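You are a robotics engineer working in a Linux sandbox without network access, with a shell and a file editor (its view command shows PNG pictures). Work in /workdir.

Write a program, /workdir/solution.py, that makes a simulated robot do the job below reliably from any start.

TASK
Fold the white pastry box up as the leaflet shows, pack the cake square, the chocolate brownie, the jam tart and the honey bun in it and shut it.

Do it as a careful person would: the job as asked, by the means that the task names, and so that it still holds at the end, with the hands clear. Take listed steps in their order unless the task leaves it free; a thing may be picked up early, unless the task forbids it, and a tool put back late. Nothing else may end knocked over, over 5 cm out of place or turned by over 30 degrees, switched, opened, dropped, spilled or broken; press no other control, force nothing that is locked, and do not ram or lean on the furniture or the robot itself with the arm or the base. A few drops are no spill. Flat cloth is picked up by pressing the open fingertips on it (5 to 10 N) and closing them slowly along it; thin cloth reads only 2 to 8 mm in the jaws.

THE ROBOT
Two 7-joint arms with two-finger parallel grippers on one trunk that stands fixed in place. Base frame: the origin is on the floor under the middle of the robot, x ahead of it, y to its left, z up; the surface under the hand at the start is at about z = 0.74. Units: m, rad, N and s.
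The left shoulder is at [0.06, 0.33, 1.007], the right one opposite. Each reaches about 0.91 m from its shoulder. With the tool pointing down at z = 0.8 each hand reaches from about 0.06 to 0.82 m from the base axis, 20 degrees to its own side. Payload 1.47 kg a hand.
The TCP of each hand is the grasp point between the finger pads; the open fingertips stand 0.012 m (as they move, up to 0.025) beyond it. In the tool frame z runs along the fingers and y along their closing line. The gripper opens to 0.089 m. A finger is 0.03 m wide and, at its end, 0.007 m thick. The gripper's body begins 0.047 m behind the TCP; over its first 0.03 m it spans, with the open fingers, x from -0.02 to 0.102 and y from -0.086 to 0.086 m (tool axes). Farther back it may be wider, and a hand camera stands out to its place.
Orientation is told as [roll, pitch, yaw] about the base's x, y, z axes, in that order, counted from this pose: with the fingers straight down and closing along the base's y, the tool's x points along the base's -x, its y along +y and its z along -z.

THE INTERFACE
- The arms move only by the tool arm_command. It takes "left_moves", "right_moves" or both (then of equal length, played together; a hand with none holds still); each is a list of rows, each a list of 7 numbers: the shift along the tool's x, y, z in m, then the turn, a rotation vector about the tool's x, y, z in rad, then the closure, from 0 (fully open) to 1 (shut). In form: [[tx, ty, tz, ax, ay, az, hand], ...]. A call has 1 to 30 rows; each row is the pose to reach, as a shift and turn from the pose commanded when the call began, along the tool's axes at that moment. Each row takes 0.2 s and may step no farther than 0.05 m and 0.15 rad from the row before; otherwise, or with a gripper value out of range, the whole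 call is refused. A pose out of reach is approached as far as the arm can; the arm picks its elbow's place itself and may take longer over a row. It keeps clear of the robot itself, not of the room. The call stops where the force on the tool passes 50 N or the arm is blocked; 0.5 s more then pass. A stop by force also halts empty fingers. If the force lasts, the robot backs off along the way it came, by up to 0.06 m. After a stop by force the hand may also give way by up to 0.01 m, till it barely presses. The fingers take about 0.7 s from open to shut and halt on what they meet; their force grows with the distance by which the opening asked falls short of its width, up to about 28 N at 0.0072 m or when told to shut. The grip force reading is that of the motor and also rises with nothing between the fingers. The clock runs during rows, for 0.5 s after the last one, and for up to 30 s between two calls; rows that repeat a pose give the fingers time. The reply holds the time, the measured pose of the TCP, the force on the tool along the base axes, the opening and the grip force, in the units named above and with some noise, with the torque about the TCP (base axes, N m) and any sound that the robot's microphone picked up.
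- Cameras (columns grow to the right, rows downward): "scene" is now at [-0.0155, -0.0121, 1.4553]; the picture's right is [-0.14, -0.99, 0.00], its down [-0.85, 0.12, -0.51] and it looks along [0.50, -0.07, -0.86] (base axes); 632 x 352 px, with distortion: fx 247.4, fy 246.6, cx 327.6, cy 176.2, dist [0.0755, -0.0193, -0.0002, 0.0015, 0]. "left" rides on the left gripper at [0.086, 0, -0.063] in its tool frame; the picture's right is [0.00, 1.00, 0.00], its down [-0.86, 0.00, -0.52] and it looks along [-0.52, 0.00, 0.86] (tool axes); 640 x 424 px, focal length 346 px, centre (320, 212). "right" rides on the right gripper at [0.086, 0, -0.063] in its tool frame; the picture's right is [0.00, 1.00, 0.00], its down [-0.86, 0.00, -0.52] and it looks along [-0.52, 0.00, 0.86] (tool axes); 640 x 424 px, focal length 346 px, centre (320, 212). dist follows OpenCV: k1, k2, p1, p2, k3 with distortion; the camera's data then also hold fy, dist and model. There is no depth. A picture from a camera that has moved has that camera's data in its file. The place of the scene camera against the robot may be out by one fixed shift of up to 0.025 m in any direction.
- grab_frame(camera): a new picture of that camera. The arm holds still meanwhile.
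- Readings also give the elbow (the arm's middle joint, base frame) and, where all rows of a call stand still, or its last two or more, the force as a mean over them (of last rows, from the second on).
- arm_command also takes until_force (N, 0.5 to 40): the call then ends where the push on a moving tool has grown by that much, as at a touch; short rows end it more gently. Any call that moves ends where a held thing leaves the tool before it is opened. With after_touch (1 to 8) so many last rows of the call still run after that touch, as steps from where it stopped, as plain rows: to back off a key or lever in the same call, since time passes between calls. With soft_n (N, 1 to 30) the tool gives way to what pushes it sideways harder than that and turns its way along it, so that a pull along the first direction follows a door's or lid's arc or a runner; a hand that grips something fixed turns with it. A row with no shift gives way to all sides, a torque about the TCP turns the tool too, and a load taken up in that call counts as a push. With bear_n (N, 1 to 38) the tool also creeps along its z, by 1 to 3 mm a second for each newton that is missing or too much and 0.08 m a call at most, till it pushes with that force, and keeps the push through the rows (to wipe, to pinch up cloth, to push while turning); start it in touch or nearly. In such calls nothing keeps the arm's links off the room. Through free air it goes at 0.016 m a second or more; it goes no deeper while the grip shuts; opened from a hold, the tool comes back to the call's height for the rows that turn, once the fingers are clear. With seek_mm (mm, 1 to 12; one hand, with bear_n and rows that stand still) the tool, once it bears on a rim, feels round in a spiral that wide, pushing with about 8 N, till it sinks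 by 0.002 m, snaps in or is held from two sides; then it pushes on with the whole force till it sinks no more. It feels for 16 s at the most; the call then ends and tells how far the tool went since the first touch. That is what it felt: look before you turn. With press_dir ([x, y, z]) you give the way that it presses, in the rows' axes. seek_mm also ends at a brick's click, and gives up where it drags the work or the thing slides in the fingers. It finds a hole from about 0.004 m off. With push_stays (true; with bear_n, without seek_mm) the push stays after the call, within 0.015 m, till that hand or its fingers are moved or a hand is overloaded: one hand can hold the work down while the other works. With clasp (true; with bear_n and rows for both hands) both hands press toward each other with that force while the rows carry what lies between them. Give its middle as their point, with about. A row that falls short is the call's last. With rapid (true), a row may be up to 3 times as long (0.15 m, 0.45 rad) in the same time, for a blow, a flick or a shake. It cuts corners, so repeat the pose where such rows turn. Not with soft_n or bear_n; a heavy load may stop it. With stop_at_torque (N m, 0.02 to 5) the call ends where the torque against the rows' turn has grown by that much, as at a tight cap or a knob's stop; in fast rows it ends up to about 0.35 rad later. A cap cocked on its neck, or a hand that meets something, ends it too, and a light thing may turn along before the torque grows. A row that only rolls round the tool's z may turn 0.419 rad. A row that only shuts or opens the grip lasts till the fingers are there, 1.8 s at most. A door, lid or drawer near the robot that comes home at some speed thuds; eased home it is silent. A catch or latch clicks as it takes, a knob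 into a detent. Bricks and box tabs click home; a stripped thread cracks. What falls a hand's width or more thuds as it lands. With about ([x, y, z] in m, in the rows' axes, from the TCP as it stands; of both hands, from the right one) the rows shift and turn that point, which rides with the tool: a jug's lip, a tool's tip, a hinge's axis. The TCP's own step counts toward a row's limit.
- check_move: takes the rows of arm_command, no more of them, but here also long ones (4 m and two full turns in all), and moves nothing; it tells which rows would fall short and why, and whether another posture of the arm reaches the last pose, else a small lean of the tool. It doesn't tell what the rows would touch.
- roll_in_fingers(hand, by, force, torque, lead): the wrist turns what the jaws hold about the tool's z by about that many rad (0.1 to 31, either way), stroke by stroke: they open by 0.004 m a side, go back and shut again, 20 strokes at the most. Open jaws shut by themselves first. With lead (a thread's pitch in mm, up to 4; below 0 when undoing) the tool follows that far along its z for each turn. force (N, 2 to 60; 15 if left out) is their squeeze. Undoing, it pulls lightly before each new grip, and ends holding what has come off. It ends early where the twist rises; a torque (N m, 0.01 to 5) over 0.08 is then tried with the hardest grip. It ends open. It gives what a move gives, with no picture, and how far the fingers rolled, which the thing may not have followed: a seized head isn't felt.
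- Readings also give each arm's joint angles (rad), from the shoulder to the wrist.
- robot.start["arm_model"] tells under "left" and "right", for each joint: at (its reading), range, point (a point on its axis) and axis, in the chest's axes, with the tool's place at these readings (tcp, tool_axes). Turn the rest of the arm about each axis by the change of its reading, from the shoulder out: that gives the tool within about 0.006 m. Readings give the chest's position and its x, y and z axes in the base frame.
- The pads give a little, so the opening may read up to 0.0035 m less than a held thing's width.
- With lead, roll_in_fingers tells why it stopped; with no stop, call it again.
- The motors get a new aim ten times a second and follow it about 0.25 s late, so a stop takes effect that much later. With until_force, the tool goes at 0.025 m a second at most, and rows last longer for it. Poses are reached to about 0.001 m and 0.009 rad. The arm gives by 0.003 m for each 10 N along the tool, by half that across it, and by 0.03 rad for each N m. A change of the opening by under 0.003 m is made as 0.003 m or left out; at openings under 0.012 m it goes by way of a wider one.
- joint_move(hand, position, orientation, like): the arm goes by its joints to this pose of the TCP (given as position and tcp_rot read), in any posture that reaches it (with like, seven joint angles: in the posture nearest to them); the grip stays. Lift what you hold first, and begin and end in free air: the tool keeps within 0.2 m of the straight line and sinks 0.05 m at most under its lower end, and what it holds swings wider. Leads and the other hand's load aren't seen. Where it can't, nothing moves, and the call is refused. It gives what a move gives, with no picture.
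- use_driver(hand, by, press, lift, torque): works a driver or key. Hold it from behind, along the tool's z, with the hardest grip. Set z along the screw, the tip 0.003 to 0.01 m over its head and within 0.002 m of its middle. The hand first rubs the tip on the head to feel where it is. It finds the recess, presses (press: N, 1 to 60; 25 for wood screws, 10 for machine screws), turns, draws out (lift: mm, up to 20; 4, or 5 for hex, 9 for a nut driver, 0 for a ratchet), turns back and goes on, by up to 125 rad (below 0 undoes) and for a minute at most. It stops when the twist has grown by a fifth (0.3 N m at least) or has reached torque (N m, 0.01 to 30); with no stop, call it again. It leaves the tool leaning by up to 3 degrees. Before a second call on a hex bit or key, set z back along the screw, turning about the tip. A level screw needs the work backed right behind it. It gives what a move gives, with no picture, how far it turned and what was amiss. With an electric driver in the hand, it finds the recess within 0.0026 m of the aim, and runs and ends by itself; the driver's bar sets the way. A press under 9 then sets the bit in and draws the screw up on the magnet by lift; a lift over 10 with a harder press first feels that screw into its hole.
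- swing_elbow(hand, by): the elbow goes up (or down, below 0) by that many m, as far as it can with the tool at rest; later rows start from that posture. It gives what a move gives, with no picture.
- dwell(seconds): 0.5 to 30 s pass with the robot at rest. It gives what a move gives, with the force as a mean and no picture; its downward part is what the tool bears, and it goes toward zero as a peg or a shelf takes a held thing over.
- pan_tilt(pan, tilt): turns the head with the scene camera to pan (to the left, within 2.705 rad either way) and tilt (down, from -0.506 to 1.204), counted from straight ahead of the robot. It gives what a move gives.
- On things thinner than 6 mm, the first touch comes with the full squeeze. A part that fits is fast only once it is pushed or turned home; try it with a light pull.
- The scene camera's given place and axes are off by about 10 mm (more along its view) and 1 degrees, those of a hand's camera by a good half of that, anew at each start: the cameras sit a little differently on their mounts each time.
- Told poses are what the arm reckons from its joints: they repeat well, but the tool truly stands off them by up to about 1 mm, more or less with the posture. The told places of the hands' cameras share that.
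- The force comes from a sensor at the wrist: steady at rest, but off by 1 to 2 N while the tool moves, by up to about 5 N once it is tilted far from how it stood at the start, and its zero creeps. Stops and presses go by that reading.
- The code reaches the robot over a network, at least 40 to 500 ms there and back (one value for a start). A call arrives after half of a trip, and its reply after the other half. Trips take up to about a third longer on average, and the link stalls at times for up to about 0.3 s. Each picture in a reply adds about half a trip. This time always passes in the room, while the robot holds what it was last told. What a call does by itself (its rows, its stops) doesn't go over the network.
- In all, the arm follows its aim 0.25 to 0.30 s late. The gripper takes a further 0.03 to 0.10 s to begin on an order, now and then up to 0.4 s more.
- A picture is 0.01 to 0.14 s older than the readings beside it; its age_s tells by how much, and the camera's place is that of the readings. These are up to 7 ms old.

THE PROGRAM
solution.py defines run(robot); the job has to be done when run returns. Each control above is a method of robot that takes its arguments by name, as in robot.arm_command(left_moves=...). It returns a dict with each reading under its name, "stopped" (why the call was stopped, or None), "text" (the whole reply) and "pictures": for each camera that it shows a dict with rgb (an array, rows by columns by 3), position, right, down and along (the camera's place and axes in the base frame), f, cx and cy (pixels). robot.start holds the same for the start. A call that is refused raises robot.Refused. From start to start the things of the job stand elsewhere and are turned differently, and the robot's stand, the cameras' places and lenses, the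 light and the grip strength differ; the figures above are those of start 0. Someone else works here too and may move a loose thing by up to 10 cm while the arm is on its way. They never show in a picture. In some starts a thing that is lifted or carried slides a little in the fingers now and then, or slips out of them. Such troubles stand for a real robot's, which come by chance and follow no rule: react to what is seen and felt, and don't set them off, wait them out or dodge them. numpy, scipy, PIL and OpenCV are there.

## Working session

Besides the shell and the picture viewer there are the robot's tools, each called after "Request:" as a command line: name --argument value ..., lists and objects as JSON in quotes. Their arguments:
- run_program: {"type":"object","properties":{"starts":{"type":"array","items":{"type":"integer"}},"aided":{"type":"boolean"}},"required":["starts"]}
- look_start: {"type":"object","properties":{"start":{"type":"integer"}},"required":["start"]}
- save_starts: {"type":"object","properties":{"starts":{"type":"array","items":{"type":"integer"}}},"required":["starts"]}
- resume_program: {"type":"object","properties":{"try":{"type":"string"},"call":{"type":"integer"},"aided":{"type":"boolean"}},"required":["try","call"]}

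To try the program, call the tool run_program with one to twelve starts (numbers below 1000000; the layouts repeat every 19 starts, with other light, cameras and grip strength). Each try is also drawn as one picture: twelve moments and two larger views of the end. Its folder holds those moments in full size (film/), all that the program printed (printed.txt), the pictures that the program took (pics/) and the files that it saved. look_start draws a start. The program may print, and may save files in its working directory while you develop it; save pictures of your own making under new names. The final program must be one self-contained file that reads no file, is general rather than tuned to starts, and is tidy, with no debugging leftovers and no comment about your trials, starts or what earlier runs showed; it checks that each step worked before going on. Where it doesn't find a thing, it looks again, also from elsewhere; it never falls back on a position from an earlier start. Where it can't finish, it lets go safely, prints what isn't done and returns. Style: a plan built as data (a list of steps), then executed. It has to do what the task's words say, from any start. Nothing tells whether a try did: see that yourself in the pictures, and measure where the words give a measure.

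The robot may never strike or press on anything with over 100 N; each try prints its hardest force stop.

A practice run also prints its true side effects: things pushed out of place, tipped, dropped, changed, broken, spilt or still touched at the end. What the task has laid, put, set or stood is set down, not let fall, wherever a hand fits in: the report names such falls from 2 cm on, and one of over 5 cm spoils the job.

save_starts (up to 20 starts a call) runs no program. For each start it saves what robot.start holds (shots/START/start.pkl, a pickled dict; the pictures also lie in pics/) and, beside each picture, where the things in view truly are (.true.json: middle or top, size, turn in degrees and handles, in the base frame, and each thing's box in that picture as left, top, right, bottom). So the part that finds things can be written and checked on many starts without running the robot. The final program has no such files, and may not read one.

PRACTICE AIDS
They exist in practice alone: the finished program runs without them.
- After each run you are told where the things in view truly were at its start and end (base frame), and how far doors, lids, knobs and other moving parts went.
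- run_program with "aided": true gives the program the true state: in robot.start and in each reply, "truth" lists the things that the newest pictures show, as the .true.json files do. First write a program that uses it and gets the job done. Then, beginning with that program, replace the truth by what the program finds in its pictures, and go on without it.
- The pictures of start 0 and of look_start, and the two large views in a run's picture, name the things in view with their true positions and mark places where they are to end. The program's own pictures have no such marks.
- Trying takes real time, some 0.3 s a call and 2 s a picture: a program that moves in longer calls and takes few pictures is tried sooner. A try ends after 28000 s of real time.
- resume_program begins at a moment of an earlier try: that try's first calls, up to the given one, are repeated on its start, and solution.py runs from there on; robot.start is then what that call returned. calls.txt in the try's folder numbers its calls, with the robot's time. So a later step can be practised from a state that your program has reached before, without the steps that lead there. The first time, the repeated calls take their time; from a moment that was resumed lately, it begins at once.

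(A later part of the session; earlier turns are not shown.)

```bash
cd /workdir && cat src/c_job.py
```

```text
# ------------------------------------------------------------------------ what the robot knows

def slanted(hand, lean=0, out=X, slant=25):
    """Fingers down and closing along X, camera on top; the body slants to the hand's own side and leans toward `out`."""
    own = OWN_SIDE[hand] * Y
    return axes(-cos(slant) * (cos(lean) * UP + sin(lean) * out) - sin(slant) * own, -own)


def crosswise(lean=0, camera=X):
    """Fingers down and closing along Y; the body leans toward the front wall's side."""
    return axes(-cos(lean) * UP - sin(lean) * Y, camera)


def viewpoint(frame, p, R, distance):
    """The pose from which a hand's camera looks at p."""
    eye = np.array([86, 0, -63]) + distance * np.array([-0.5185, 0, 0.855])
    return Pose(frame.at(p - R @ eye), frame.R @ R, OPEN)


class Job:
    """The robot, and all that it has seen so far."""

    def __init__(self, robot):
        self.robot, self.arms = robot, Arms(robot)
        self.state = {panel.name: 0.0 for panel in PANELS[1:]}
        self.edge = self.leaflet = None
        self.places = {}

    @property
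    def box(self):
        return Frame(self.state["x"], self.state["y"], self.state["yaw"])

    def outlines(self, but=None):
        return [self.places[pastry.name].at(pastry.corners) for pastry in PASTRIES if pastry is not but]

    def tray_place(self, x, y):
        """A place for the tray at x, and as near to y as the pastries on the table allow."""
        lane = abs(x - self.box.x) / 2 + 95
        in_the_way = [outline for outline in self.outlines() if np.abs(outline[:, 0] - (x + self.box.x) / 2).min() < lane]
        return Frame(x, min([y] + [outline[:, 1].min() - 140 for outline in in_the_way]), 0)

    def view(self, camera):
        picture = self.robot.grab_frame(camera=camera)["pictures"][camera]
        return View(camera, picture, [self.arms.pose(hand) for hand in HANDS])

    def look_down(self, shift=(0, 0), higher=0):
        """Pictures from above: the left hand's of the tray, the right hand's of its back and the lid."""
        over = Frame(max(self.box.x + shift[0], 330), self.box.y + shift[1], 0)
        lid_top = max(0, 212 * sin(self.state["back wall"]))
        self.arms.travel(left=viewpoint(over, (0, 70, 0), slanted("left"), 300 + higher),
                         right=viewpoint(over, (10, -140, 0), slanted("right"), 300 + higher + min(lid_top, 110)))
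        for hand in HANDS:
            self.arms.unwind(hand)
        return [self.view(hand) for hand in HANDS]

    def measure(self, folds=()):
        """Finds the box and all its folds anew; those named may have fallen far short of their angles."""
        for shift, higher in (((0, 0), 0), ((30, 30), 50), ((-20, -30), 90)):
            if self.fit(self.look_down(shift, higher), folds):
                return
        raise Failed("the box is not to be made out")

    def fit(self, views, folds):
        leeway = {panel.name: 8 if panel.name in folds else 3 for panel in PANELS[1:]}
        leeway.update(x=6, y=6, yaw=3)
        best = (0, None)
        for spread, yaw_spread, pitch in ((16, 4, 4), (126, 27, 9)):
            state = search_place(views[0], self.state, (spread, spread), yaw_spread, pitch)
            state = refine(views, state, {name: leeway[name] for name in ("x", "y", "yaw")}, (8, 4))
            if "lid" in folds:
                state = search_folds(views, state, [{"back wall": wall, "lid": lid, "flap": 86 if wall + lid > 170 else 64}
                                                    for wall in range(24, 92, 4) for lid in range(0, 96, 4)])
            for _ in range(2 if folds else 1):
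                for name in folds:
                    state = search_folds(views, state, [{name: angle} for angle in np.arange(-4, self.state[name] + 22, 4.0)])
                state = refine(views, state, leeway)
            found, expected = support(views, state)
            best = max(best, (found / max(expected, 100), state), key=lambda b: b[0])
            if best[0] > 0.7:
                break
        if best[0] > 0.5:
            self.state = best[1]
        return best[0] > 0.5


# ------------------------------------------------------------------------------ getting ready

def find_blank(job):
    """Finds the blank roughly, with the head's camera."""
    job.state.update(x=420.0, y=-150.0, yaw=0.0)
    for attempt in range(3):
        view = job.view("scene")
        state = search_place(view, job.state, (190, 260), 45, 10)
        state = refine([view], state, {"x": 20, "y": 20, "yaw": 5, ("scene", "along"): 25}, (4, 3, 2))
        found, expected = support([view], state)
        if found > 0.5 * max(expected, 200):
            job.state = state
            return
        job.arms.travel(left=Pose((400, 300, 330), upright(0), OPEN), right=Pose((330, -480, 400), upright(0), OPEN))
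        job.robot.pan_tilt(pan=-0.35 * attempt, tilt=1.0)
    raise Failed("no blank is in sight")


def survey(job):
    """Looks at the blank from three sides, which tells how the hands' cameras sit, and at the table round it."""
    find_blank(job)
    over, views = Frame(np.clip(job.box.x - 30, 340, 440), job.box.y, 0), []
    for yaw in (270, 180, 90):
        job.arms.travel(**{hand: viewpoint(over, (0, y, 0), slanted(hand) if yaw == 90 else upright(OWN_SIDE[hand] * yaw), 330)
                           for hand, y in (("left", 60), ("right", -170))})
        views += [job.view(hand) for hand in HANDS]
    leeway = {(hand, part): 0.7 if i < 3 else 6 for hand in HANDS for i, part in enumerate(MOUNT)}
    state = search_place(views[-2], job.state, (126, 126), 18, 9)
    state = refine(views, state, {"x": 10, "y": 10, "yaw": 3, **leeway}, (18, 14, 10, 7, 5, 3, 3, 2))
    if min(found / max(expected, 50) for found, expected in (support([view], state) for view in views)) < 0.55:
        raise Failed("the pictures of the blank do not agree")
    job.state, box = state, Frame(state["x"], state["y"], 0)
    job.edge, seen = find_wood_edge(views, state, np.arange(170, box.x - 60), box.y + np.arange(-420, 340, 8), True)
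    if seen < 25:
        raise Failed("the table's front edge is not in sight")
    leaflet, seen = find_wood_edge(views[4:], state, box.x + np.arange(110, 330), box.y + np.arange(-200, 100, 8), False)
    job.leaflet = leaflet if seen > 60 else Frame(job.edge.x + 300, box.y, 0)


def list_pastries(job, wanted=PASTRIES):
    """Looks over the table beside the box until these pastries are found."""
    missing = list(wanted)
    for x, y, distance in ((170, 300, 400), (120, 420, 400), (300, 380, 400), (280, 200, 400), (120, 180, 340), (150, 20, 400),
                           (240, 280, 320), (100, 330, 320)):
        job.arms.travel(left=viewpoint(ROOM, (job.edge.x + x, job.box.y + y, 0), slanted("left"), distance))
        view = job.view("left")
        for pastry in list(missing):
            place = find_pastry(view, job.state, pastry, np.arange(job.edge.x + 10, 720, 2), np.arange(-450, 480, 2))
            if place:
                job.places[pastry.name] = place
                missing.remove(pastry)
        if not missing:
            return
    raise Failed("not in sight: " + ", ".join(pastry.name for pastry in missing))


OVERHANG = 15


def way_to(start, goal, t):
    """The blank's place on its way; it moves sideways first, which takes it away from the pastries."""
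    sideways = 1 - (1 - t) ** 3 if goal.y < start.y else t
    return Frame(start.x + t * (goal.x - start.x), start.y + sideways * (goal.y - start.y),
                 start.yaw + t * (goal.yaw - start.yaw))


def folding_place(job):
    """At the table's edge, and as far to the right as it takes to keep the flaps off the pastries."""
    def room(frame, margin):
        return min(apart(frame.at(part), outline) for outline in job.outlines()
                   for part in (block(384, 160), block(284 + 2 * margin, 262 + 2 * margin)))

    def merit(y):
        goal = Frame(*job.edge.at((131 - OVERHANG, y - job.edge.y, 0))[:2], job.edge.yaw)
        on_the_way = min(room(way_to(job.box, goal, t), 0) for t in np.linspace(0.2, 1, 9))
        return min(room(goal, 15), on_the_way + 5, 16) - 0.01 * abs(y - liked), goal

    liked = np.clip(job.box.y, -220, -60)
    return max(map(merit, np.arange(liked, max(liked - 150, -295), -5)), key=lambda m: m[0])[1]


def drag_to_edge(job):
    """Slides the blank under two fingertips till its near side stands out over the table's edge."""
    goal, arms, spots, lead = folding_place(job), job.arms, np.array([(35, 60, 0), (35, -220, 0)]), 1.35

    def tips(*stops):
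        return {hand: [frame.tip(spot + z * UP, slanted(hand, slant=3)) for frame, z in stops] for hand, spot in zip(HANDS, spots)}

    job.measure()
    for _ in range(6):
        start = job.box
        off = goal.local(start.origin)
        if abs(off[0]) < 3.2 and abs(off[1]) < 10 and abs(start.yaw - goal.yaw) < 1.8:
            return
        beyond = Frame(*(start.origin + lead * (goal.origin - start.origin))[:2], start.yaw + lead * (goal.yaw - start.yaw))
        frames = [way_to(start, beyond, t) for t in np.linspace(0, 1, 6)]
        arms.travel(**{hand: path[0] for hand, path in tips((start, 100)).items()})
        arms.move(**tips((start, 30), (start, 12), (start, 7)))
        arms.move(step=20, options={"bear_n": 6}, **tips(*((frame, 7) for frame in [start] * 5 + frames + [beyond] * 2)))
        arms.move(**tips((beyond, 20), (beyond, 100)))
        job.state.update(x=goal.x, y=goal.y, yaw=goal.yaw)
        job.measure()
        asked, made = (frame.at(spots) - start.at(spots) for frame in (beyond, job.box))
        lead = 1 / np.clip((asked * made).sum() / (asked * asked).sum(), 0.33, 0.8)
    raise Failed("the blank does not come to the table's edge")


# ----------------------------------------------------------------------------- sides and ears

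FRONT_HINGE = np.array([0, 86.6, CARD / 2])
BACK_HINGE = np.array([0, -86.5, CARD / 2])
END = {"far": X, "near": -X}
STEEP = axes(-cos(3) * UP + sin(3) * Y, -Y)


def hold_down(job, hand, xy, R, force=20):
    """Pins the card to the table with shut fingertips, till the hand is moved again."""
    job.arms.travel(**{hand: job.box.tip((*xy, 100), R, low=True)})
    job.arms.move(**{hand: [job.box.tip((*xy, z), R, low=True) for z in (20, 6)]})
    job.arms.bear(hand, force)


def stand_by(job, hand):
    job.arms.travel(**{hand: job.box.tip((30, 260, 170) if hand == "left" else (60, -230, 200), slanted(hand))})


def check_pinch(job, hand, what):
    if not 1.2 < job.arms.gap(hand) < 16:
        raise Failed(what + " is not between the fingers")


def raise_near_side(job):
    """Lifts the overhanging edge against the pinned far side, which creases that one, then bends the near side over."""
    box, arms = job.box, job.arms

    def under(angle, bite, lean=12, gap=80, depth=9):
        R = slanted("left", lean, -X)
        edge = np.array([81.5, 30, 0]) + (212.5 - bite) * (sin(angle) * UP - cos(angle) * X)
        return box.tip(edge + depth * (sin(lean) * X - cos(lean) * UP), R, gap, pad=-X)

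    def pinch(angle, lean, r=24, gap=3, ask=0):
        hinge = np.array([83.5, 30, CARD / 2]) + 163 * (sin(angle) * UP - cos(angle) * X)
        return job.box.tip(hinge + r * (cos(lean) * UP - sin(lean) * X), slanted("left", lean, -X), gap, ask)

    arms.travel(left=under(0, -6).raised(100))
    hold_down(job, "right", (106, -25), slanted("right", 14))
    arms.move(left=[under(0, -6).raised(20), under(0, -6), under(0, -6), under(0, 0), under(0, 4), under(0, 5), under(8, 6),
                    under(16, 7, gap=70), under(25, 8, gap=60), under(35, 8, gap=50), under(45, 8, 15, 40),
                    under(55, 7, 18, 30, 12), under(63, 5, 22, 24, 20)])
    arms.move(left=[pinch(63, 24, gap=12, ask=12)] + [pinch(63, 24)] * 3)
    check_pinch(job, "left", "the near side")
    pin = arms.aim["right"]
    arms.move(left=[pinch(*a) for a in ((50, 20), (38, 15), (25, 10), (12, 5), (0, 0), (0, -10))],
              right=[pin.raised(z) for z in (1, 6, 24, 66, 106)] + [pin.shifted(box.R @ (-16, -165, 136))])
    arms.take_up("right")
    arms.move(left=[pinch(0, -48)] * 8)
    clear_of_right_arm = np.interp(box.y, (-280, -230), (348, 320))
    job.state["x"] += max(0, min(clear_of_right_arm - box.x, -job.leaflet.local(box.origin)[0] - 190))
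    arms.move(left=[pinch(0, 10)] * 2 + [pinch(0, 10, r, gap, gap) for r, gap in ((24, 30), (24, 40), (24, 40), (100, 40))])


def raise_far_side(job):
    """Hooks the side's raised edge and sweeps it well past upright, as it springs back by half."""
    box, arms = job.box, job.arms
    first = np.clip(job.state["far side"], 16, 24)
    depth, slope = 49.5 * sin(first) - 8, np.interp(job.leaflet.local(box.origin)[0], (-215, -182), (30, 18))

    def outside(angle, r):
        return (81.5, -25, CARD / 2) + r * (cos(angle) * X + sin(angle) * UP) + CARD / 2 * (sin(angle) * X - cos(angle) * UP)

    def hook(angle, bite, lean=slope, gap=50):
        R = slanted("right", lean)
        return box.tip(outside(angle, 49.5 - bite) - depth * (sin(lean) * X + cos(lean) * UP), R, gap, pad=X)

    def face(angle, gap=28):
        return box.tip(outside(angle, 41.5), slanted("right"), gap, pad=X, low=True)

    lift = [hook(first, 4), hook(38, 4, gap=45), hook(52, 4, slope - 4, 40), hook(66, 4, 11, 35), hook(80, 4, 5, 30)]
    over = [face(angle) for angle in np.linspace(100, 152, 5)]
    ready = box.tip((138, -25, 9), slanted("right", slope - 10), 56, pad=X)
    arms.travel(right=ready.raised(80))
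    hold_down(job, "left", (-48, 50), slanted("left"))
    arms.move(step=20, right=[ready.raised(20), ready, ready, hook(first, -4)] + lift + over + over[-1:] * 8)
    arms.move(step=20, right=over[::-1] + [face(75, 35), face(75, 35).raised(70)])
    arms.ease_off("left")


def fold_ear(job, end, way, hand):
    """Pushes an ear round with shut fingers, then squeezes it flat on its side so that it stays square."""
    box, arms, R, sx, z = job.box, job.arms, slanted(hand), END[end][0], 25
    shaft = (50 - z) / -R[2, 2]
    outline = np.array([R @ (15 * a, b * half, -back) for a in (-1, 1) for b in (-1, 1)
                        for back, half in ((0, 4), (shaft, 11))])[:, :2]
    lead = -(outline[:, 1] * way).min()

    def push(angle, off=0):
        along, normal = np.array([-sx * sin(angle), way * cos(angle)]), np.array([sx * cos(angle), way * sin(angle)])
        depth = outline @ normal
        touch = np.average(outline, axis=0, weights=np.exp((depth.min() - depth) / 2))
        p = np.array([85 * sx, 83.2 * way]) + (38 - touch @ along) * along + (CARD / 2 + off - depth.min()) * normal
        return box.tip((*p, z), R)

    def astride(x, beyond, gap, ask=None):
        return box.tip((sx * x, way * (83.2 + beyond + lead), z), R, gap, ask)

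    ready = push(10, 14 + 49 * cos(job.state[end + " side"]))
    arms.travel(**{hand: ready.raised(60)})
    arms.move(step=20, **{hand: [ready] + [push(angle) for angle in np.linspace(10, 115, 7)]
< truncated lines 296-455 >
...se(lean), (87 - p[1]) / cos(lean), pad=-Y)

    ready = outer(job.state["front wall"] - 13, 50, 40)
    brace_sides(job)
    arms.travel(left=ready.shifted(box.R @ (0, 15, 80)))
    arms.move(left=[ready.shifted(box.R @ (0, 15, 0)), ready])
    arms.move(step=20, left=[outer(55, 46, 42), outer(65, 45, 45), outer(78, 44, 52)] + [outer(93, 43, 60)] * 2)
    arms.move(step=20, left=[outer(93, 43, 60, 58), inner(141, 48), inner(170, 22), inner(195), inner(210)] + [inner(225)] * 2)
    if arms.gap("left") > 45:
        raise Failed("the inner wall does not roll over")
    arms.move(step=20, left=[inner(235), inner(243)])
    seat_tabs(job)
    job.state.update({"wall top": 89.0, "inner wall": 90.0})
    arms.bear("left", 25, rows=8, stays=False)
    arms.move(left=arms.aim["left"].raised(80), right=arms.aim["right"].raised(60))


# ------------------------------------------------------------------------------------ the lid

FRONT_FOOT = np.array([0, 88.0, 0])
LID_HINGE = np.array([0, -86.5, 50.7])
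TILT = 35


def wall_grip(box, z, gap=9, ask=0):
    return box.tip((0, 83.3, z), crosswise(), gap, ask)


def lid_x(job, y):
    """For the lid's work the box stands out from the arms' feet, but short of the leaflet."""
    foot = job.leaflet.at(np.outer([y - 260 - job.leaflet.y, y - job.leaflet.y], Y))
    return np.clip(foot[:, 0].min() - 140, 345, 420)


def crease_lid(job):
    """Holds the tray tipped forward, so that the lid stands up, and folds the wings and the flap between the jaws."""
    box, arms, rest = job.box, job.arms, job.state["back wall"] + 8
    place = job.tray_place(lid_x(job, box.y), max(box.y, -160))

    def held(tilt, higher=1):
        return place.swung(wall_grip(place, 17), FRONT_FOOT, X, -tilt).raised(higher)

    def lid_axes(tilt, wall):
        along, inside = spoke(180 - tilt - wall), spoke(90 - tilt - wall)
        return FRONT_FOOT + turn(X, -tilt) @ (BACK_HINGE - FRONT_FOOT) + 49.2 * along, along, inside

    def fold_wing(end):
        def wing(angle, r=27, out=122, slant=20, gap=3, ask=0):
            hinge, along, inside = lid_axes(TILT, rest)
            way = cos(angle) * END[end] + sin(angle) * inside
            R = axes(-cos(slant) * along - sin(slant) * way, way)
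            return place.tip(hinge + 76.7 * END[end] + r * way + out * along, R, gap, ask)

        first = max(0, job.state[end + " wing"])
        arms.travel(right=wing(first, 35, 228, 5, 80, 80))
        arms.move(right=[wing(first, 40, 180, 20, 80, 80)] + [wing(first, gap=gap, ask=gap) for gap in (80, 50, 20)]
                  + [wing(first)] * 3)
        check_pinch(job, "right", "the " + end + " wing")
        arms.move(right=[wing(angle) for angle in (15, 30, 45, 60, 75, 90, 105, 122, 122, 122) if angle > first])
        arms.move(right=[wing(angle) for angle in (95, 75, 64)] + [wing(64, gap=30, ask=30)] * 3
                  + [wing(64, 45, 180, 20, 30, 30), wing(64, 45, 228, 10, 30, 30)])

    def fold_flap():
        def flap(tilt, wall, angle, r=14, gap=3, ask=0):
            hinge, along, inside = lid_axes(tilt, wall)
            way = cos(angle) * along + sin(angle) * inside
            return place.tip(hinge + 162.8 * along + r * way, axes(-way, -X), gap, ask)

        first, shares = np.clip(job.state["flap"], 0, 45), np.linspace(0, 1, 7)[1:]
        arms.travel(right=flap(TILT, rest, first, 65, 88, 88))
        arms.move(right=[flap(TILT, rest, first, 14, gap, gap) for gap in (88, 50, 20)] + [flap(TILT, rest, first)] * 3)
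        check_pinch(job, "right", "the flap")
        arms.move(left=[held(TILT * (1 - t), 0.5) for t in shares],
                  right=[flap(TILT * (1 - t), rest + (15 - rest) * t, first + (70 - first) * t) for t in shares])
        arms.take_up("left")
        arms.move(right=[flap(0, 15, angle) for angle in (90, 110, 125, 125, 125)])
        arms.move(right=[flap(0, 20, 95), flap(0, 27, 70)]
                  + [flap(0, 27, 66, r, gap, gap) for r, gap in ((14, 30), (14, 40), (14, 40), (90, 40))])

    arms.travel(left=wall_grip(box, 90, 40, 40), right=box.tip((60, -200, 330), axes(-UP, -Y)))
    arms.move(left=[wall_grip(box, 17, 40, 40), wall_grip(box, 17, 20, 20)] + [wall_grip(box, 17)] * 3)
    check_pinch(job, "left", "the front wall")
    job.state.update(x=place.x, y=place.y, yaw=place.yaw)
    arms.move(left=[held(tilt) for tilt in (0, 12, 24, TILT, TILT)])
    try:
        arms.bear("left", 12, rows=6)
        for end in END:
            if job.state[end + " wing"] < 45:
                fold_wing(end)
        if job.state["flap"] < 48:
            fold_flap()
    finally:
        arms.let_go("right")
        arms.move(left=[held(0, 0.5)] + [wall_grip(place, 17, 30, 30)] * 3 + [wall_grip(place, 110, 30, 30)])
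        arms.take_up("left")


def square_wings(job):
    """Pins the lid on the table and presses each wing flat on it, after which the wing stands square."""
    box, arms, wall = job.box, job.arms, job.state["back wall"]

    def on_lid(angle, off=0):
        return box.tip(BACK_HINGE + 72 * spoke(180 - angle) + off * spoke(90 - angle) + CARD / 2 * UP, crosswise(25), low=True)

    def at_wing(end, angle, off=0, higher=0, lean=0):
        out = 76.7 + 30 * cos(angle) + 8 * sin(angle) + off
        return box.tip(out * END[end] - 255 * Y + (CARD / 2 * (1 - cos(angle)) + 30 * sin(angle) + higher) * UP,
                       slanted("right", lean, END[end]), low=True)

    pinning = [on_lid(wall + 8, 10)] + [on_lid(angle) for angle in np.linspace(wall + 3, 2, 4)]
    arms.travel(left=pinning[0].raised(60), right=box.tip((70, -280, 190), slanted("right")))
    arms.move(left=pinning)
    arms.bear("left", 20)
    for end in END:
        first = job.state[end + " wing"] - 3
        arms.travel(right=at_wing(end, first, 20, 70, -8))
        arms.move(step=20, right=[at_wing(end, first, 20, 0, -8), at_wing(end, first)]
                  + [at_wing(end, angle) for angle in (80, 100, 120, 135, 150, 162, 172) if angle > first]
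                  + [at_wing(end, 172, higher=-4)] * 4)
        arms.move(step=20, right=[at_wing(end, angle, 0, higher, lean) for angle, higher, lean
                                  in ((160, 0, 3), (140, 0, 8), (120, 1, 12), (105, 4, 12), (90, 9, 12), (80, 80, 12))])
    arms.move(right=box.tip((0, -280, 220), slanted("right")))
    arms.move(left=pinning[::-1] + [pinning[0].raised(70)])
    arms.take_up("left")


def slide_to_middle(job):
    """Draws the packed box to where both hands have room for the lid."""
    box, arms, place = job.box, job.arms, Frame(max(lid_x(job, 0), 370), 0, 0)
    arms.travel(left=wall_grip(box, 100, 24, 24))
    arms.move(left=[wall_grip(box, 33, 24, 24)] + [wall_grip(box, 33)] * 3)
    check_pinch(job, "left", "the front wall")
    job.state.update(x=place.x, y=place.y, yaw=place.yaw)
    arms.move(step=30, left=[wall_grip(place, 33.5)] * 3)
    arms.move(left=[wall_grip(place, 33, 24, 24)] * 3 + [wall_grip(place, 100, 24, 24)])


def shut_lid(job):
    """The right hand lifts the lid and cradles its hinge between open fingers; the left tucks the flap in."""
    box, arms = job.box, job.arms

    def front(y, z, lean=55):
        return box.tip((0, y, z), crosswise(lean))

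    def under_lid(angle, lean, off=0):
        p = BACK_HINGE + 212 * spoke(180 - angle) - 25 * spoke(90 + lean) - (18 + off) * spoke(lean)
        return box.tip(p, crosswise(-lean, -X))

    def on_lid(angle, r, lean, gap):
        return box.tip(BACK_HINGE + r * spoke(180 - angle) + 5 * spoke(270 - angle), crosswise(-lean, -X), gap, pad=Y)

    def cradle(off, z, lean):
        return box.tip((0, -88 - off, z), crosswise(-lean, -X), 85, pad=-Y)

    def lid_at(slope, lean):
        rise = (85 * cos(lean) - CARD / 2) * sin(slope) / cos(slope) + CARD / 2 / cos(slope)
        return cradle(0, LID_HINGE[2] + rise - 85 * sin(lean), lean)

    wall = job.state["back wall"]
    arms.travel(left=front(105, 130), right=under_lid(wall - 6, 25, 25).raised(110))
    arms.move(left=[front(105, 38), front(92, 38), front(92, 38)])
    arms.move(step=25, right=[under_lid(wall - 6, 25, 25), under_lid(wall, 25), under_lid(40, 30), under_lid(55, 38), under_lid(70, 45),
                              on_lid(82, 185, 52, 20), on_lid(89, 165, 58, 50)] + [cradle(43, 42, 62)] * 2)
    arms.move(step=15, right=[cradle(20, 42, 62)] + [cradle(0, 42, 62)] * 2)
    arms.move(step=15, right=[cradle(0, 36, 55), cradle(0, 30, 48)] + [lid_at(28, 41)] * 2)
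    arms.move(left=[front(120, 45), front(125, 84)])
    arms.move(right=[lid_at(19, 33)] * 3)
    arms.move(step=10, left=[front(100, 84), front(85, 83), front(75, 82), front(71, 82), front(71, 82)])
    arms.move(step=6, left=[front(73, 74), front(75, 64), front(75, 64)], right=[lid_at(15, 30)] + [lid_at(10, 27)] * 2)
    arms.move(step=20, left=[front(105, 68), front(115, 125)])
    arms.move(step=6, right=[lid_at(5, 24)] + [lid_at(1, 22)] * 2)
    arms.move(step=20, left=[front(62, z, 25) for z in (115, 70, 60, 55, 52, 52, 52)])
    arms.move(left=arms.aim["left"].raised(90), right=arms.aim["right"].shifted(box.R @ (0, -30, 100)))
    job.state["flap"] = 86.0


# ------------------------------------------------------------------------------------ packing

GRIP_HEIGHT = 8
WALLS = [block(172, 3) + s * 81.5 * X for s in (-1, 1)] + [block(10, 166) + 82.5 * Y, block(6, 166) - 84.5 * Y]


def in_tray(job, place):
    return np.abs(job.box.local(place.origin)).max() < 70


def finger_room(job, pastry, place, opening):
    """The least room that a pastry and the open fingers have at this place and heading."""
    own, tips, knuckles = (place.at(shape) for shape in (pastry.corners, block(opening + 22, 30), block(opening + 46, 30)))
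    return min([apart(shape, other) for shape in (own, tips) for other in job.outlines(but=pastry)]
               + [apart(shape, job.box.at(wall)) for shape in (own, knuckles) for wall in WALLS])


def best_grip(job, pastry, opening):
    """The heading with room for the fingers; far out, the hand's broad side keeps off the leaflets."""
    place = job.places[pastry.name]
    least = np.degrees(np.arctan2(place.y - 330, place.x - 60)) + 8
    step, liked = 90 if pastry.period else 15, np.interp(place.x, (450, 550), (70, 20))
    grips = [Frame(place.x, place.y, yaw) for yaw in np.arange(least + (place.yaw - least) % step, 125, step)]
    return max(grips, key=lambda grip: min(finger_room(job, pastry, grip, opening), 6) - 0.03 * abs(grip.yaw - liked))


def free_spot(job, pastry, spot, opening):
    """The planned spot (X, Y, heading) or, if something lies there, the free one next to it."""
    def place(x, y, yaw):
        return Frame(*job.box.at((x, y, 0))[:2], job.box.yaw + yaw)

    def merit(other):
        return min(finger_room(job, pastry, place(*other), opening), 2) - 0.02 * np.linalg.norm(np.subtract(other, spot))

    if merit(spot) > -1:
        return place(*spot)
    steps = range(-55, 56, 5)
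    return place(*max(((x, y, yaw) for x in steps for y in steps for yaw in (-45, 0, 45, 90)), key=merit))


def over(place, z, gap):
    return ROOM.tip((place.x, place.y, z), upright(place.yaw), gap)


def hover(job, pastry, opening, z):
    """Looks at a pastry from above its grip and tells whether it lies where it was last seen."""
    known, span = job.places[pastry.name], np.arange(-130, 131, 2)
    job.arms.travel(left=over(best_grip(job, pastry, opening), z, opening),
                    right=job.box.tip((-20, -300, 260), slanted("right")))
    xs = known.x + span
    view = job.view("left")
    place = find_pastry(view, job.state, pastry, xs[xs > job.edge.x], known.y + span)
    if not place:
        outline, share = fit_pastry(view, job.state, pastry, known)
        place = outline if share > 0.7 else None
    if place and np.linalg.norm(place.origin - known.origin) < 10:
        job.places[pastry.name] = place
        return True
    job.arms.ease_off("left", 100 - z)
    if place:
        job.places[pastry.name] = place
    else:
        list_pastries(job, [pastry])
    return False


def held_offset(job, pastry):
    """Where the pastry sits in the left hand, against the point between the fingertips."""
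    tip = job.arms.pose("left").tip
    place, share = fit_pastry(job.view("left"), job.state, pastry, Frame(*tip[:2], 0), tip[2] - GRIP_HEIGHT, 0.3)
    if share > 0.65:
        return (place.origin - tip) * (1, 1, 0)
    if job.arms.grip("left") > 0.7:
        return np.zeros(3)
    raise Failed("the " + pastry.name + " is not in the hand")


def look_into_tray(job):
    """Tells the names of the pastries that lie in the tray, and notes their places."""
    job.arms.travel(left=viewpoint(job.box, (0, 25, 0), slanted("left"), 330))
    view, span = job.view("left"), np.arange(-100, 101, 2)
    job.fit([view], ())
    found = {pastry.name: find_pastry(view, job.state, pastry, job.box.x + span, job.box.y + span, CARD) for pastry in PASTRIES}
    found = {name: place for name, place in found.items() if place and in_tray(job, place)}
    job.places.update(found)
    return set(found)


def carry(job, pastry, grip, goal, gap):
    """Takes a pastry low over the table, rising only to pass the tray's wall, and sets it down."""
    arms, way = job.arms, []
    for t in np.linspace(0, 1, 9):
        place = Frame(*(grip.origin + t * (goal.origin - grip.origin))[:2], grip.yaw + t * (goal.yaw - grip.yaw))
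        way.append(over(place, np.interp(apart(place.origin[None], job.box.at(block(176, 166))), (70, 120), (72, 40)), gap))
    arms.move(left=way[0], on_slip=lambda: held_offset(job, pastry))
    held_offset(job, pastry)
    arms.move(step=45, left=way[1:], on_slip=lambda: held_offset(job, pastry))
    off = held_offset(job, pastry)
    if np.linalg.norm(off) > 5:
        goal = Frame(*(goal.origin - off)[:2], goal.yaw)
    down = over(goal, GRIP_HEIGHT + CARD + 1.5, gap)
    arms.move(left=[over(goal, 60, gap), down, down])
    arms.move(left=[down.opened(gap + 10)] * 3 + [down.opened(gap + 10).raised(85)])
    job.places[pastry.name] = goal


def pack(job, pastry, spot):
    """Takes a pastry with a light grip and sets it down on its spot in the tray."""
    arms, opening = job.arms, pastry.grips[0] + 16
    for _ in range(5):
        if in_tray(job, job.places[pastry.name]):
            if pastry.name in look_into_tray(job):
                return
            list_pastries(job, [pastry])
        elif hover(job, pastry, opening, 90) and hover(job, pastry, opening, 38):
            grip = best_grip(job, pastry, opening)
            arms.move(left=[over(grip, GRIP_HEIGHT, opening)] + [over(grip, GRIP_HEIGHT, opening - 6)] * 2)
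            for gap in pastry.grips:
                arms.move(left=[over(grip, GRIP_HEIGHT, gap)] * 3)
                if arms.grip("left") > 0.7:
                    break
            carry(job, pastry, grip, free_spot(job, pastry, spot, gap + 10), gap)
    raise Failed("the " + pastry.name + " is not seen in the tray")
```

```bash
cd /workdir && cat src/d_plan.py && cat src/a_core.py
```

```text
# ----------------------------------------------------------------------------------- the plan

# folds: for each fold that the step moves, the angle that it should rest at and the least that will do.
# A fold that cameras can't make out has no angle given; the step itself then tells where it is.
# remedy: what is done before the step is tried again.
Step = namedtuple("Step", "name act args folds remedy", defaults=((), None, None))
SIDE, EAR = (73, 45), (92, 80)

PLAN = [
    Step("find the blank and the table's edge", survey),
    Step("find the pastries", list_pastries),
    Step("slide the blank to the table's edge", drag_to_edge),
    Step("raise the near side", raise_near_side, (), {"near side": (74, 62), "far side": (27, 14)}),
    Step("raise the far side", raise_far_side, (), {"far side": (77, 62)}),
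    Step("fold the near back ear in", fold_near_back_ear, (), {"near side": SIDE, "near back ear": EAR}),
    Step("fold the far back ear in", fold_far_back_ear, (), {"far side": SIDE, "far back ear": EAR}),
    Step("fold the far front ear in", fold_front_ear, ("far",), {"far side": SIDE, "far front ear": EAR}),
    Step("fold the near front ear in", fold_front_ear, ("near",), {"near side": SIDE, "near front ear": EAR}),
    Step("crease the front wall", crease_front_wall, (), {"front wall": (18, 10)}),
    Step("raise the front wall", raise_front_wall, (), {"front wall": (46, 33), "wall top": (48, 25)}),
    Step("roll the inner wall over the ears", roll_inner_wall, (),
         {"front wall": (89, 83), "inner wall": (None, 60), "far side": (90, 83), "near side": (90, 83)}),
    Step("raise the back wall", crease_back_wall, (), {"back wall": (30, 20)}, refold_back_ears),
    Step("fold the lid's wings and flap", crease_lid, (), {"far wing": (63, 45), "near wing": (63, 45), "flap": (64, 48)}),
    Step("square the wings", square_wings, (), {"back wall": (24, 12), "far wing": (92, 83), "near wing": (92, 83)}),
    Step("pack the chocolate brownie", pack, (BROWNIE, (-44, -24, 0))),
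    Step("pack the honey bun", pack, (BUN, (-20, 42, 90))),
    Step("pack the jam tart", pack, (TART, (42, 20, 0))),
    Step("pack the cake square", pack, (CAKE, (25, -44, 90))),
    Step("slide the box to the middle", slide_to_middle, (), {}),
    Step("shut the lid", shut_lid, (), {"back wall": (88, 78), "lid": (92, 80), "back wall and lid": (None, 174)}),
]
TRIES = 4


def check_folds(job, folds):
    expected = {name: usual for name, (usual, _) in folds.items() if usual}
    job.state.update(expected)
    job.measure(expected)
    angles = {**job.state, "back wall and lid": job.state["back wall"] + job.state["lid"]}
    return [name for name, (_, least) in folds.items() if angles[name] < least]


def carry_out(job, step):
    """Does a step and checks it; after a miss it lets go, looks and tries again."""
    for attempt in range(TRIES):
        trouble = None
        try:
            if attempt and step.remedy:
                step.remedy(job)
            step.act(job, *step.args)
        except (Failed, job.robot.Refused) as error:
            trouble = error
            for hand in HANDS:
                job.arms.let_go(hand)
        if step.folds is not None:
            short = check_folds(job, step.folds)
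            trouble = short and (trouble or "not folded far enough: " + ", ".join(short))
        if not trouble:
            return
    raise Failed(trouble)


def run(robot):
    job = Job(robot)
    for i, step in enumerate(PLAN):
        try:
            carry_out(job, step)
        except (Failed, robot.Refused) as trouble:
            print(f"Could not {step.name}: {trouble}. Not done: " + "; ".join(rest.name for rest in PLAN[i:]))
            return
"""Folds the pastry box, packs the four pastries into it and shuts it.

Lengths are in mm, with z counted from the table top; angles are in degrees. In the box's own
frame X points away from the robot and Y from the lid toward the front wall.
"""
import re
from collections import namedtuple
from contextlib import suppress

import cv2
import numpy as np
from scipy.ndimage import rank_filter, uniform_filter1d
from scipy.spatial.transform import Rotation

X, Y, UP = np.eye(3)
TABLE = 740.0 * UP
HANDS = ("left", "right")
OWN_SIDE = {"left": 1, "right": -1}
OPEN = 88.9
DOWN = np.diag([-1.0, 1.0, -1.0])
EASY_POSTURE = {"left": [0.4, 0.0, 0.4, 2.2, 0.4, 0.7, -1.1], "right": [0.5, -0.6, -0.6, 2.4, -0.1, 1.2, -1.5]}


class Failed(Exception):
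    """A step did not have its effect."""


# ---------------------------------------------------------------------------------- geometry

def sin(deg):
    return np.sin(np.radians(deg))


def cos(deg):
    return np.cos(np.radians(deg))


def unit(v):
    return v / np.linalg.norm(v, axis=-1, keepdims=True)


def turn(axis, deg):
    return cv2.Rodrigues(np.radians(deg) * np.asarray(axis, float))[0]


def turn_between(a, b):
    return Rotation.from_matrix(a.T @ b).as_rotvec()


def axes(along, camera):
    """The tool's axes, from the way its fingers point and the side that its camera is on."""
    z = unit(along)
    x = unit(camera - (camera @ z) * z)
    return np.column_stack([x, np.cross(z, x), z])


def upright(yaw):
    return turn(UP, yaw) @ DOWN


COMPASS = np.array([(cos(a), sin(a), 0) for a in range(0, 360, 10)]).T


def apart(a, b):
    """How far two convex point sets are apart, seen from above; below 0 if they overlap."""
    return ((a @ COMPASS).min(axis=0) - (b @ COMPASS).max(axis=0)).max()


def block(width, depth, height=0):
    """The corners of a block that is `width` along y and `depth` along x."""
    return np.array([(x * depth / 2, y * width / 2, z) for x in (-1, 1) for y in (-1, 1) for z in (0, height)])


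def tip_reach(gap):
    """How far the fingertips stand beyond the TCP at this opening."""
    return np.sqrt(55.0 ** 2 - (35.5 - (OPEN - gap) / 2) ** 2) - 29.8


class Pose:
    """The TCP's place, the tool's axes and the opening asked of the jaws."""

    def __init__(self, p, R, gap):
        self.p, self.R, self.gap = np.array(p, float), R, gap

    @property
    def tip(self):
        return self.p + tip_reach(self.gap) * self.R[:, 2]

    def opened(self, gap):
        return Pose(self.p, self.R, gap)

    def shifted(self, by):
        return Pose(self.p + by, self.R, self.gap)

    def raised(self, by):
        return self.shifted(by * UP)

    def toward(self, other, t):
        R = self.R @ Rotation.from_rotvec(t * turn_between(self.R, other.R)).as_matrix()
        return Pose(self.p + t * (other.p - self.p), R, self.gap + t * (other.gap - self.gap))


class Frame:
    """A place and a heading on the table."""

    def __init__(self, x, y, yaw):
        self.x, self.y, self.yaw = x, y, yaw
        self.origin, self.R = np.array([x, y, 0.0]), turn(UP, yaw)

    def at(self, p):
        return self.origin + np.asarray(p, float) @ self.R.T

    def local(self, p):
        return (p - self.origin) @ self.R

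    def tip(self, p, R, gap=0, ask=None, pad=None, low=False):
        """The pose that brings the fingertips to p when they stand `gap` apart.

        With `pad` it is the tip of the finger on that side, with `low` the tips' lower corner.
        """
        point = np.array([0, 0, tip_reach(gap)])
        if pad is not None:
            point[1] = np.sign(R[:, 1] @ pad) * gap / 2
        if low:
            point[0] = -15 * np.clip(10 * R[2, 0], -1, 1)
        return Pose(self.at(p - R @ point), self.R @ R, gap if ask is None else ask)

    def swung(self, pose, pivot, axis, deg):
        R, centre = turn(self.R @ axis, deg), self.at(pivot)
        return Pose(centre + R @ (pose.p - centre), R @ pose.R, pose.gap)


ROOM = Frame(0, 0, 0)


# -------------------------------------------------------------------------------------- arms

class Arms:
    """Moves the hands through lists of poses and keeps the newest readings."""

    def __init__(self, robot):
        self.robot, self.reply = robot, robot.start
        self.aim = {hand: self.pose(hand) for hand in HANDS}
        self.clicks = 0

    def pose(self, hand):
        R = Rotation.from_euler("xyz", self.reply[hand + "_tcp_rot"]).as_matrix() @ DOWN
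        return Pose(1000 * np.array(self.reply[hand + "_position"]) - TABLE, R, self.gap(hand))

    def gap(self, hand):
        return 1000 * self.reply[hand + "_finger_gap"]

    def grip(self, hand):
        return self.reply[hand + "_gripper_force"]

    def take_up(self, hand):
        """Counts the next rows from where the hand truly is."""
        pose = self.pose(hand)
        self.aim[hand] = Pose(pose.p, pose.R, self.aim[hand].gap)

    def rows(self, paths, step, twist):
        """Cuts the paths, which run in step with each other, into rows of a legal length."""
        rows = {hand: [] for hand in paths}
        at = self.aim
        for i in range(max(map(len, paths.values()))):
            to = {hand: path[min(i, len(path) - 1)] for hand, path in paths.items()}
            size = max(max(np.linalg.norm(to[hand].p - at[hand].p) / step,
                           np.linalg.norm(turn_between(at[hand].R, to[hand].R)) / twist) for hand in paths)
            count = max(1, int(np.ceil(size - 1e-6)))
            for hand in paths:
                rows[hand] += [at[hand].toward(to[hand], (k + 1) / count) for k in range(count)]
            at = to
        return rows

    def move(self, step=35, twist=0.12, options=None, on_slip=None, **paths):
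        """Goes through the poses. A call also ends where a grip slackens; `on_slip` may then object to going on."""
        rows = self.rows({h: p if isinstance(p, list) else [p] for h, p in paths.items()}, step, twist)
        while any(rows.values()):
            batch = {hand: poses[:30] for hand, poses in rows.items()}
            done = self.send(batch, options or {})
            if self.reply["stopped"] and "held thing left" not in self.reply["text"]:
                raise Failed("the arm was stopped: " + str(self.reply["stopped"]))
            if "out of reach" in self.reply["text"]:
                raise Failed("a pose was out of reach")
            rows = {hand: poses[done:] for hand, poses in rows.items()}
            if self.reply["stopped"]:
                rows = self.rows(rows, step, twist)
                if on_slip:
                    on_slip()

    def send(self, batch, options):
        """Plays one call's rows and tells how many of them are done."""
        moves = {}
        for hand, poses in batch.items():
            aim = self.aim[hand]
            moves[hand + "_moves"] = [[*map(float, aim.R.T @ (q.p - aim.p) / 1000),
                                       *map(float, turn_between(aim.R, q.R)),
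                                       float(np.clip(1 - q.gap / OPEN, 0, 1))] for q in poses]
        self.reply = self.robot.arm_command(**moves, **options)
        self.clicks += self.reply["text"].count("click")
        stop = re.search(r"stopped in row (\d+)", self.reply["text"])
        for hand, poses in batch.items():
            done = int(stop.group(1)) - 1 if stop else len(poses)
            self.aim[hand] = poses[min(done, len(poses) - 1)]
            if self.reply["stopped"] or options or "out of reach" in self.reply["text"]:
                self.take_up(hand)
        return done

    def travel(self, **goals):
        """Goes through free air, turning each wrist the way round that its range allows."""
        ways = {hand: self.wrist_way(hand, goal) for hand, goal in goals.items()}
        if max(map(len, ways.values())) > 1:
            ways = {hand: way if len(way) > 1 else [self.aim[hand].toward(way[0], t) for t in (1 / 3, 2 / 3, 1)]
                    for hand, way in ways.items()}
        self.move(step=45, twist=0.145, **ways)

    def wrist_way(self, hand, goal):
        def wrist(R):
            yaw = np.degrees(np.arctan2(-R[1, 0] - R[0, 1], R[1, 1] - R[0, 0]))
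            return (OWN_SIDE[hand] * yaw + 45) % 360 - 45

        aim = self.aim[hand]
        first, last = wrist(aim.R), wrist(goal.R)
        first += 360 * round((np.degrees(self.reply[hand + "_joint angles"][6]) + 180 - first) / 360)
        if abs(last - first) < 120:
            return [goal]
        return [Pose(aim.p + t * (goal.p - aim.p), upright(OWN_SIDE[hand] * (first + t * (last - first))),
                     aim.gap + t * (goal.gap - aim.gap)) for t in (1 / 3, 2 / 3)] + [goal]

    def unwind(self, hand):
        """Brings an arm whose shoulder has wound up back to its easy posture; the tool ends where it is."""
        if abs(self.reply[hand + "_joint angles"][0] - EASY_POSTURE[hand][0]) > 0.7:
            with suppress(self.robot.Refused):
                self.reply = self.robot.joint_move(hand=hand, position=list(self.reply[hand + "_position"]),
                                                   orientation=list(self.reply[hand + "_tcp_rot"]), like=EASY_POSTURE[hand])
                self.take_up(hand)

    def bear(self, hand, force, rows=5, stays=True):
        """Presses straight down; with `stays` the push lasts while the other hand works."""
        aim = self.aim[hand]
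        options = {"bear_n": force, "press_dir": [float(v) for v in aim.R.T @ -UP], "push_stays": stays}
        self.move(options=options, **{hand: [aim] * rows})

    def ease_off(self, hand, by=100):
        self.move(**{hand: self.aim[hand].raised(by)})
        self.take_up(hand)

    def let_go(self, hand):
        """Opens a hand a little and draws it back and up, clear of the box."""
        now = self.pose(hand)
        if now.tip[2] < 150 or self.grip(hand) > 5 and now.gap > 1:
            loose = now.opened(min(now.gap + 22, OPEN) if now.gap > 1 else 0)
            back = loose.shifted(25 * unit(UP - now.R[:, 2]))
            with suppress(Failed, self.robot.Refused):
                self.move(**{hand: [loose] * 3 + [back, back.raised(max(60, 150 - back.tip[2]))]})
            self.take_up(hand)
```

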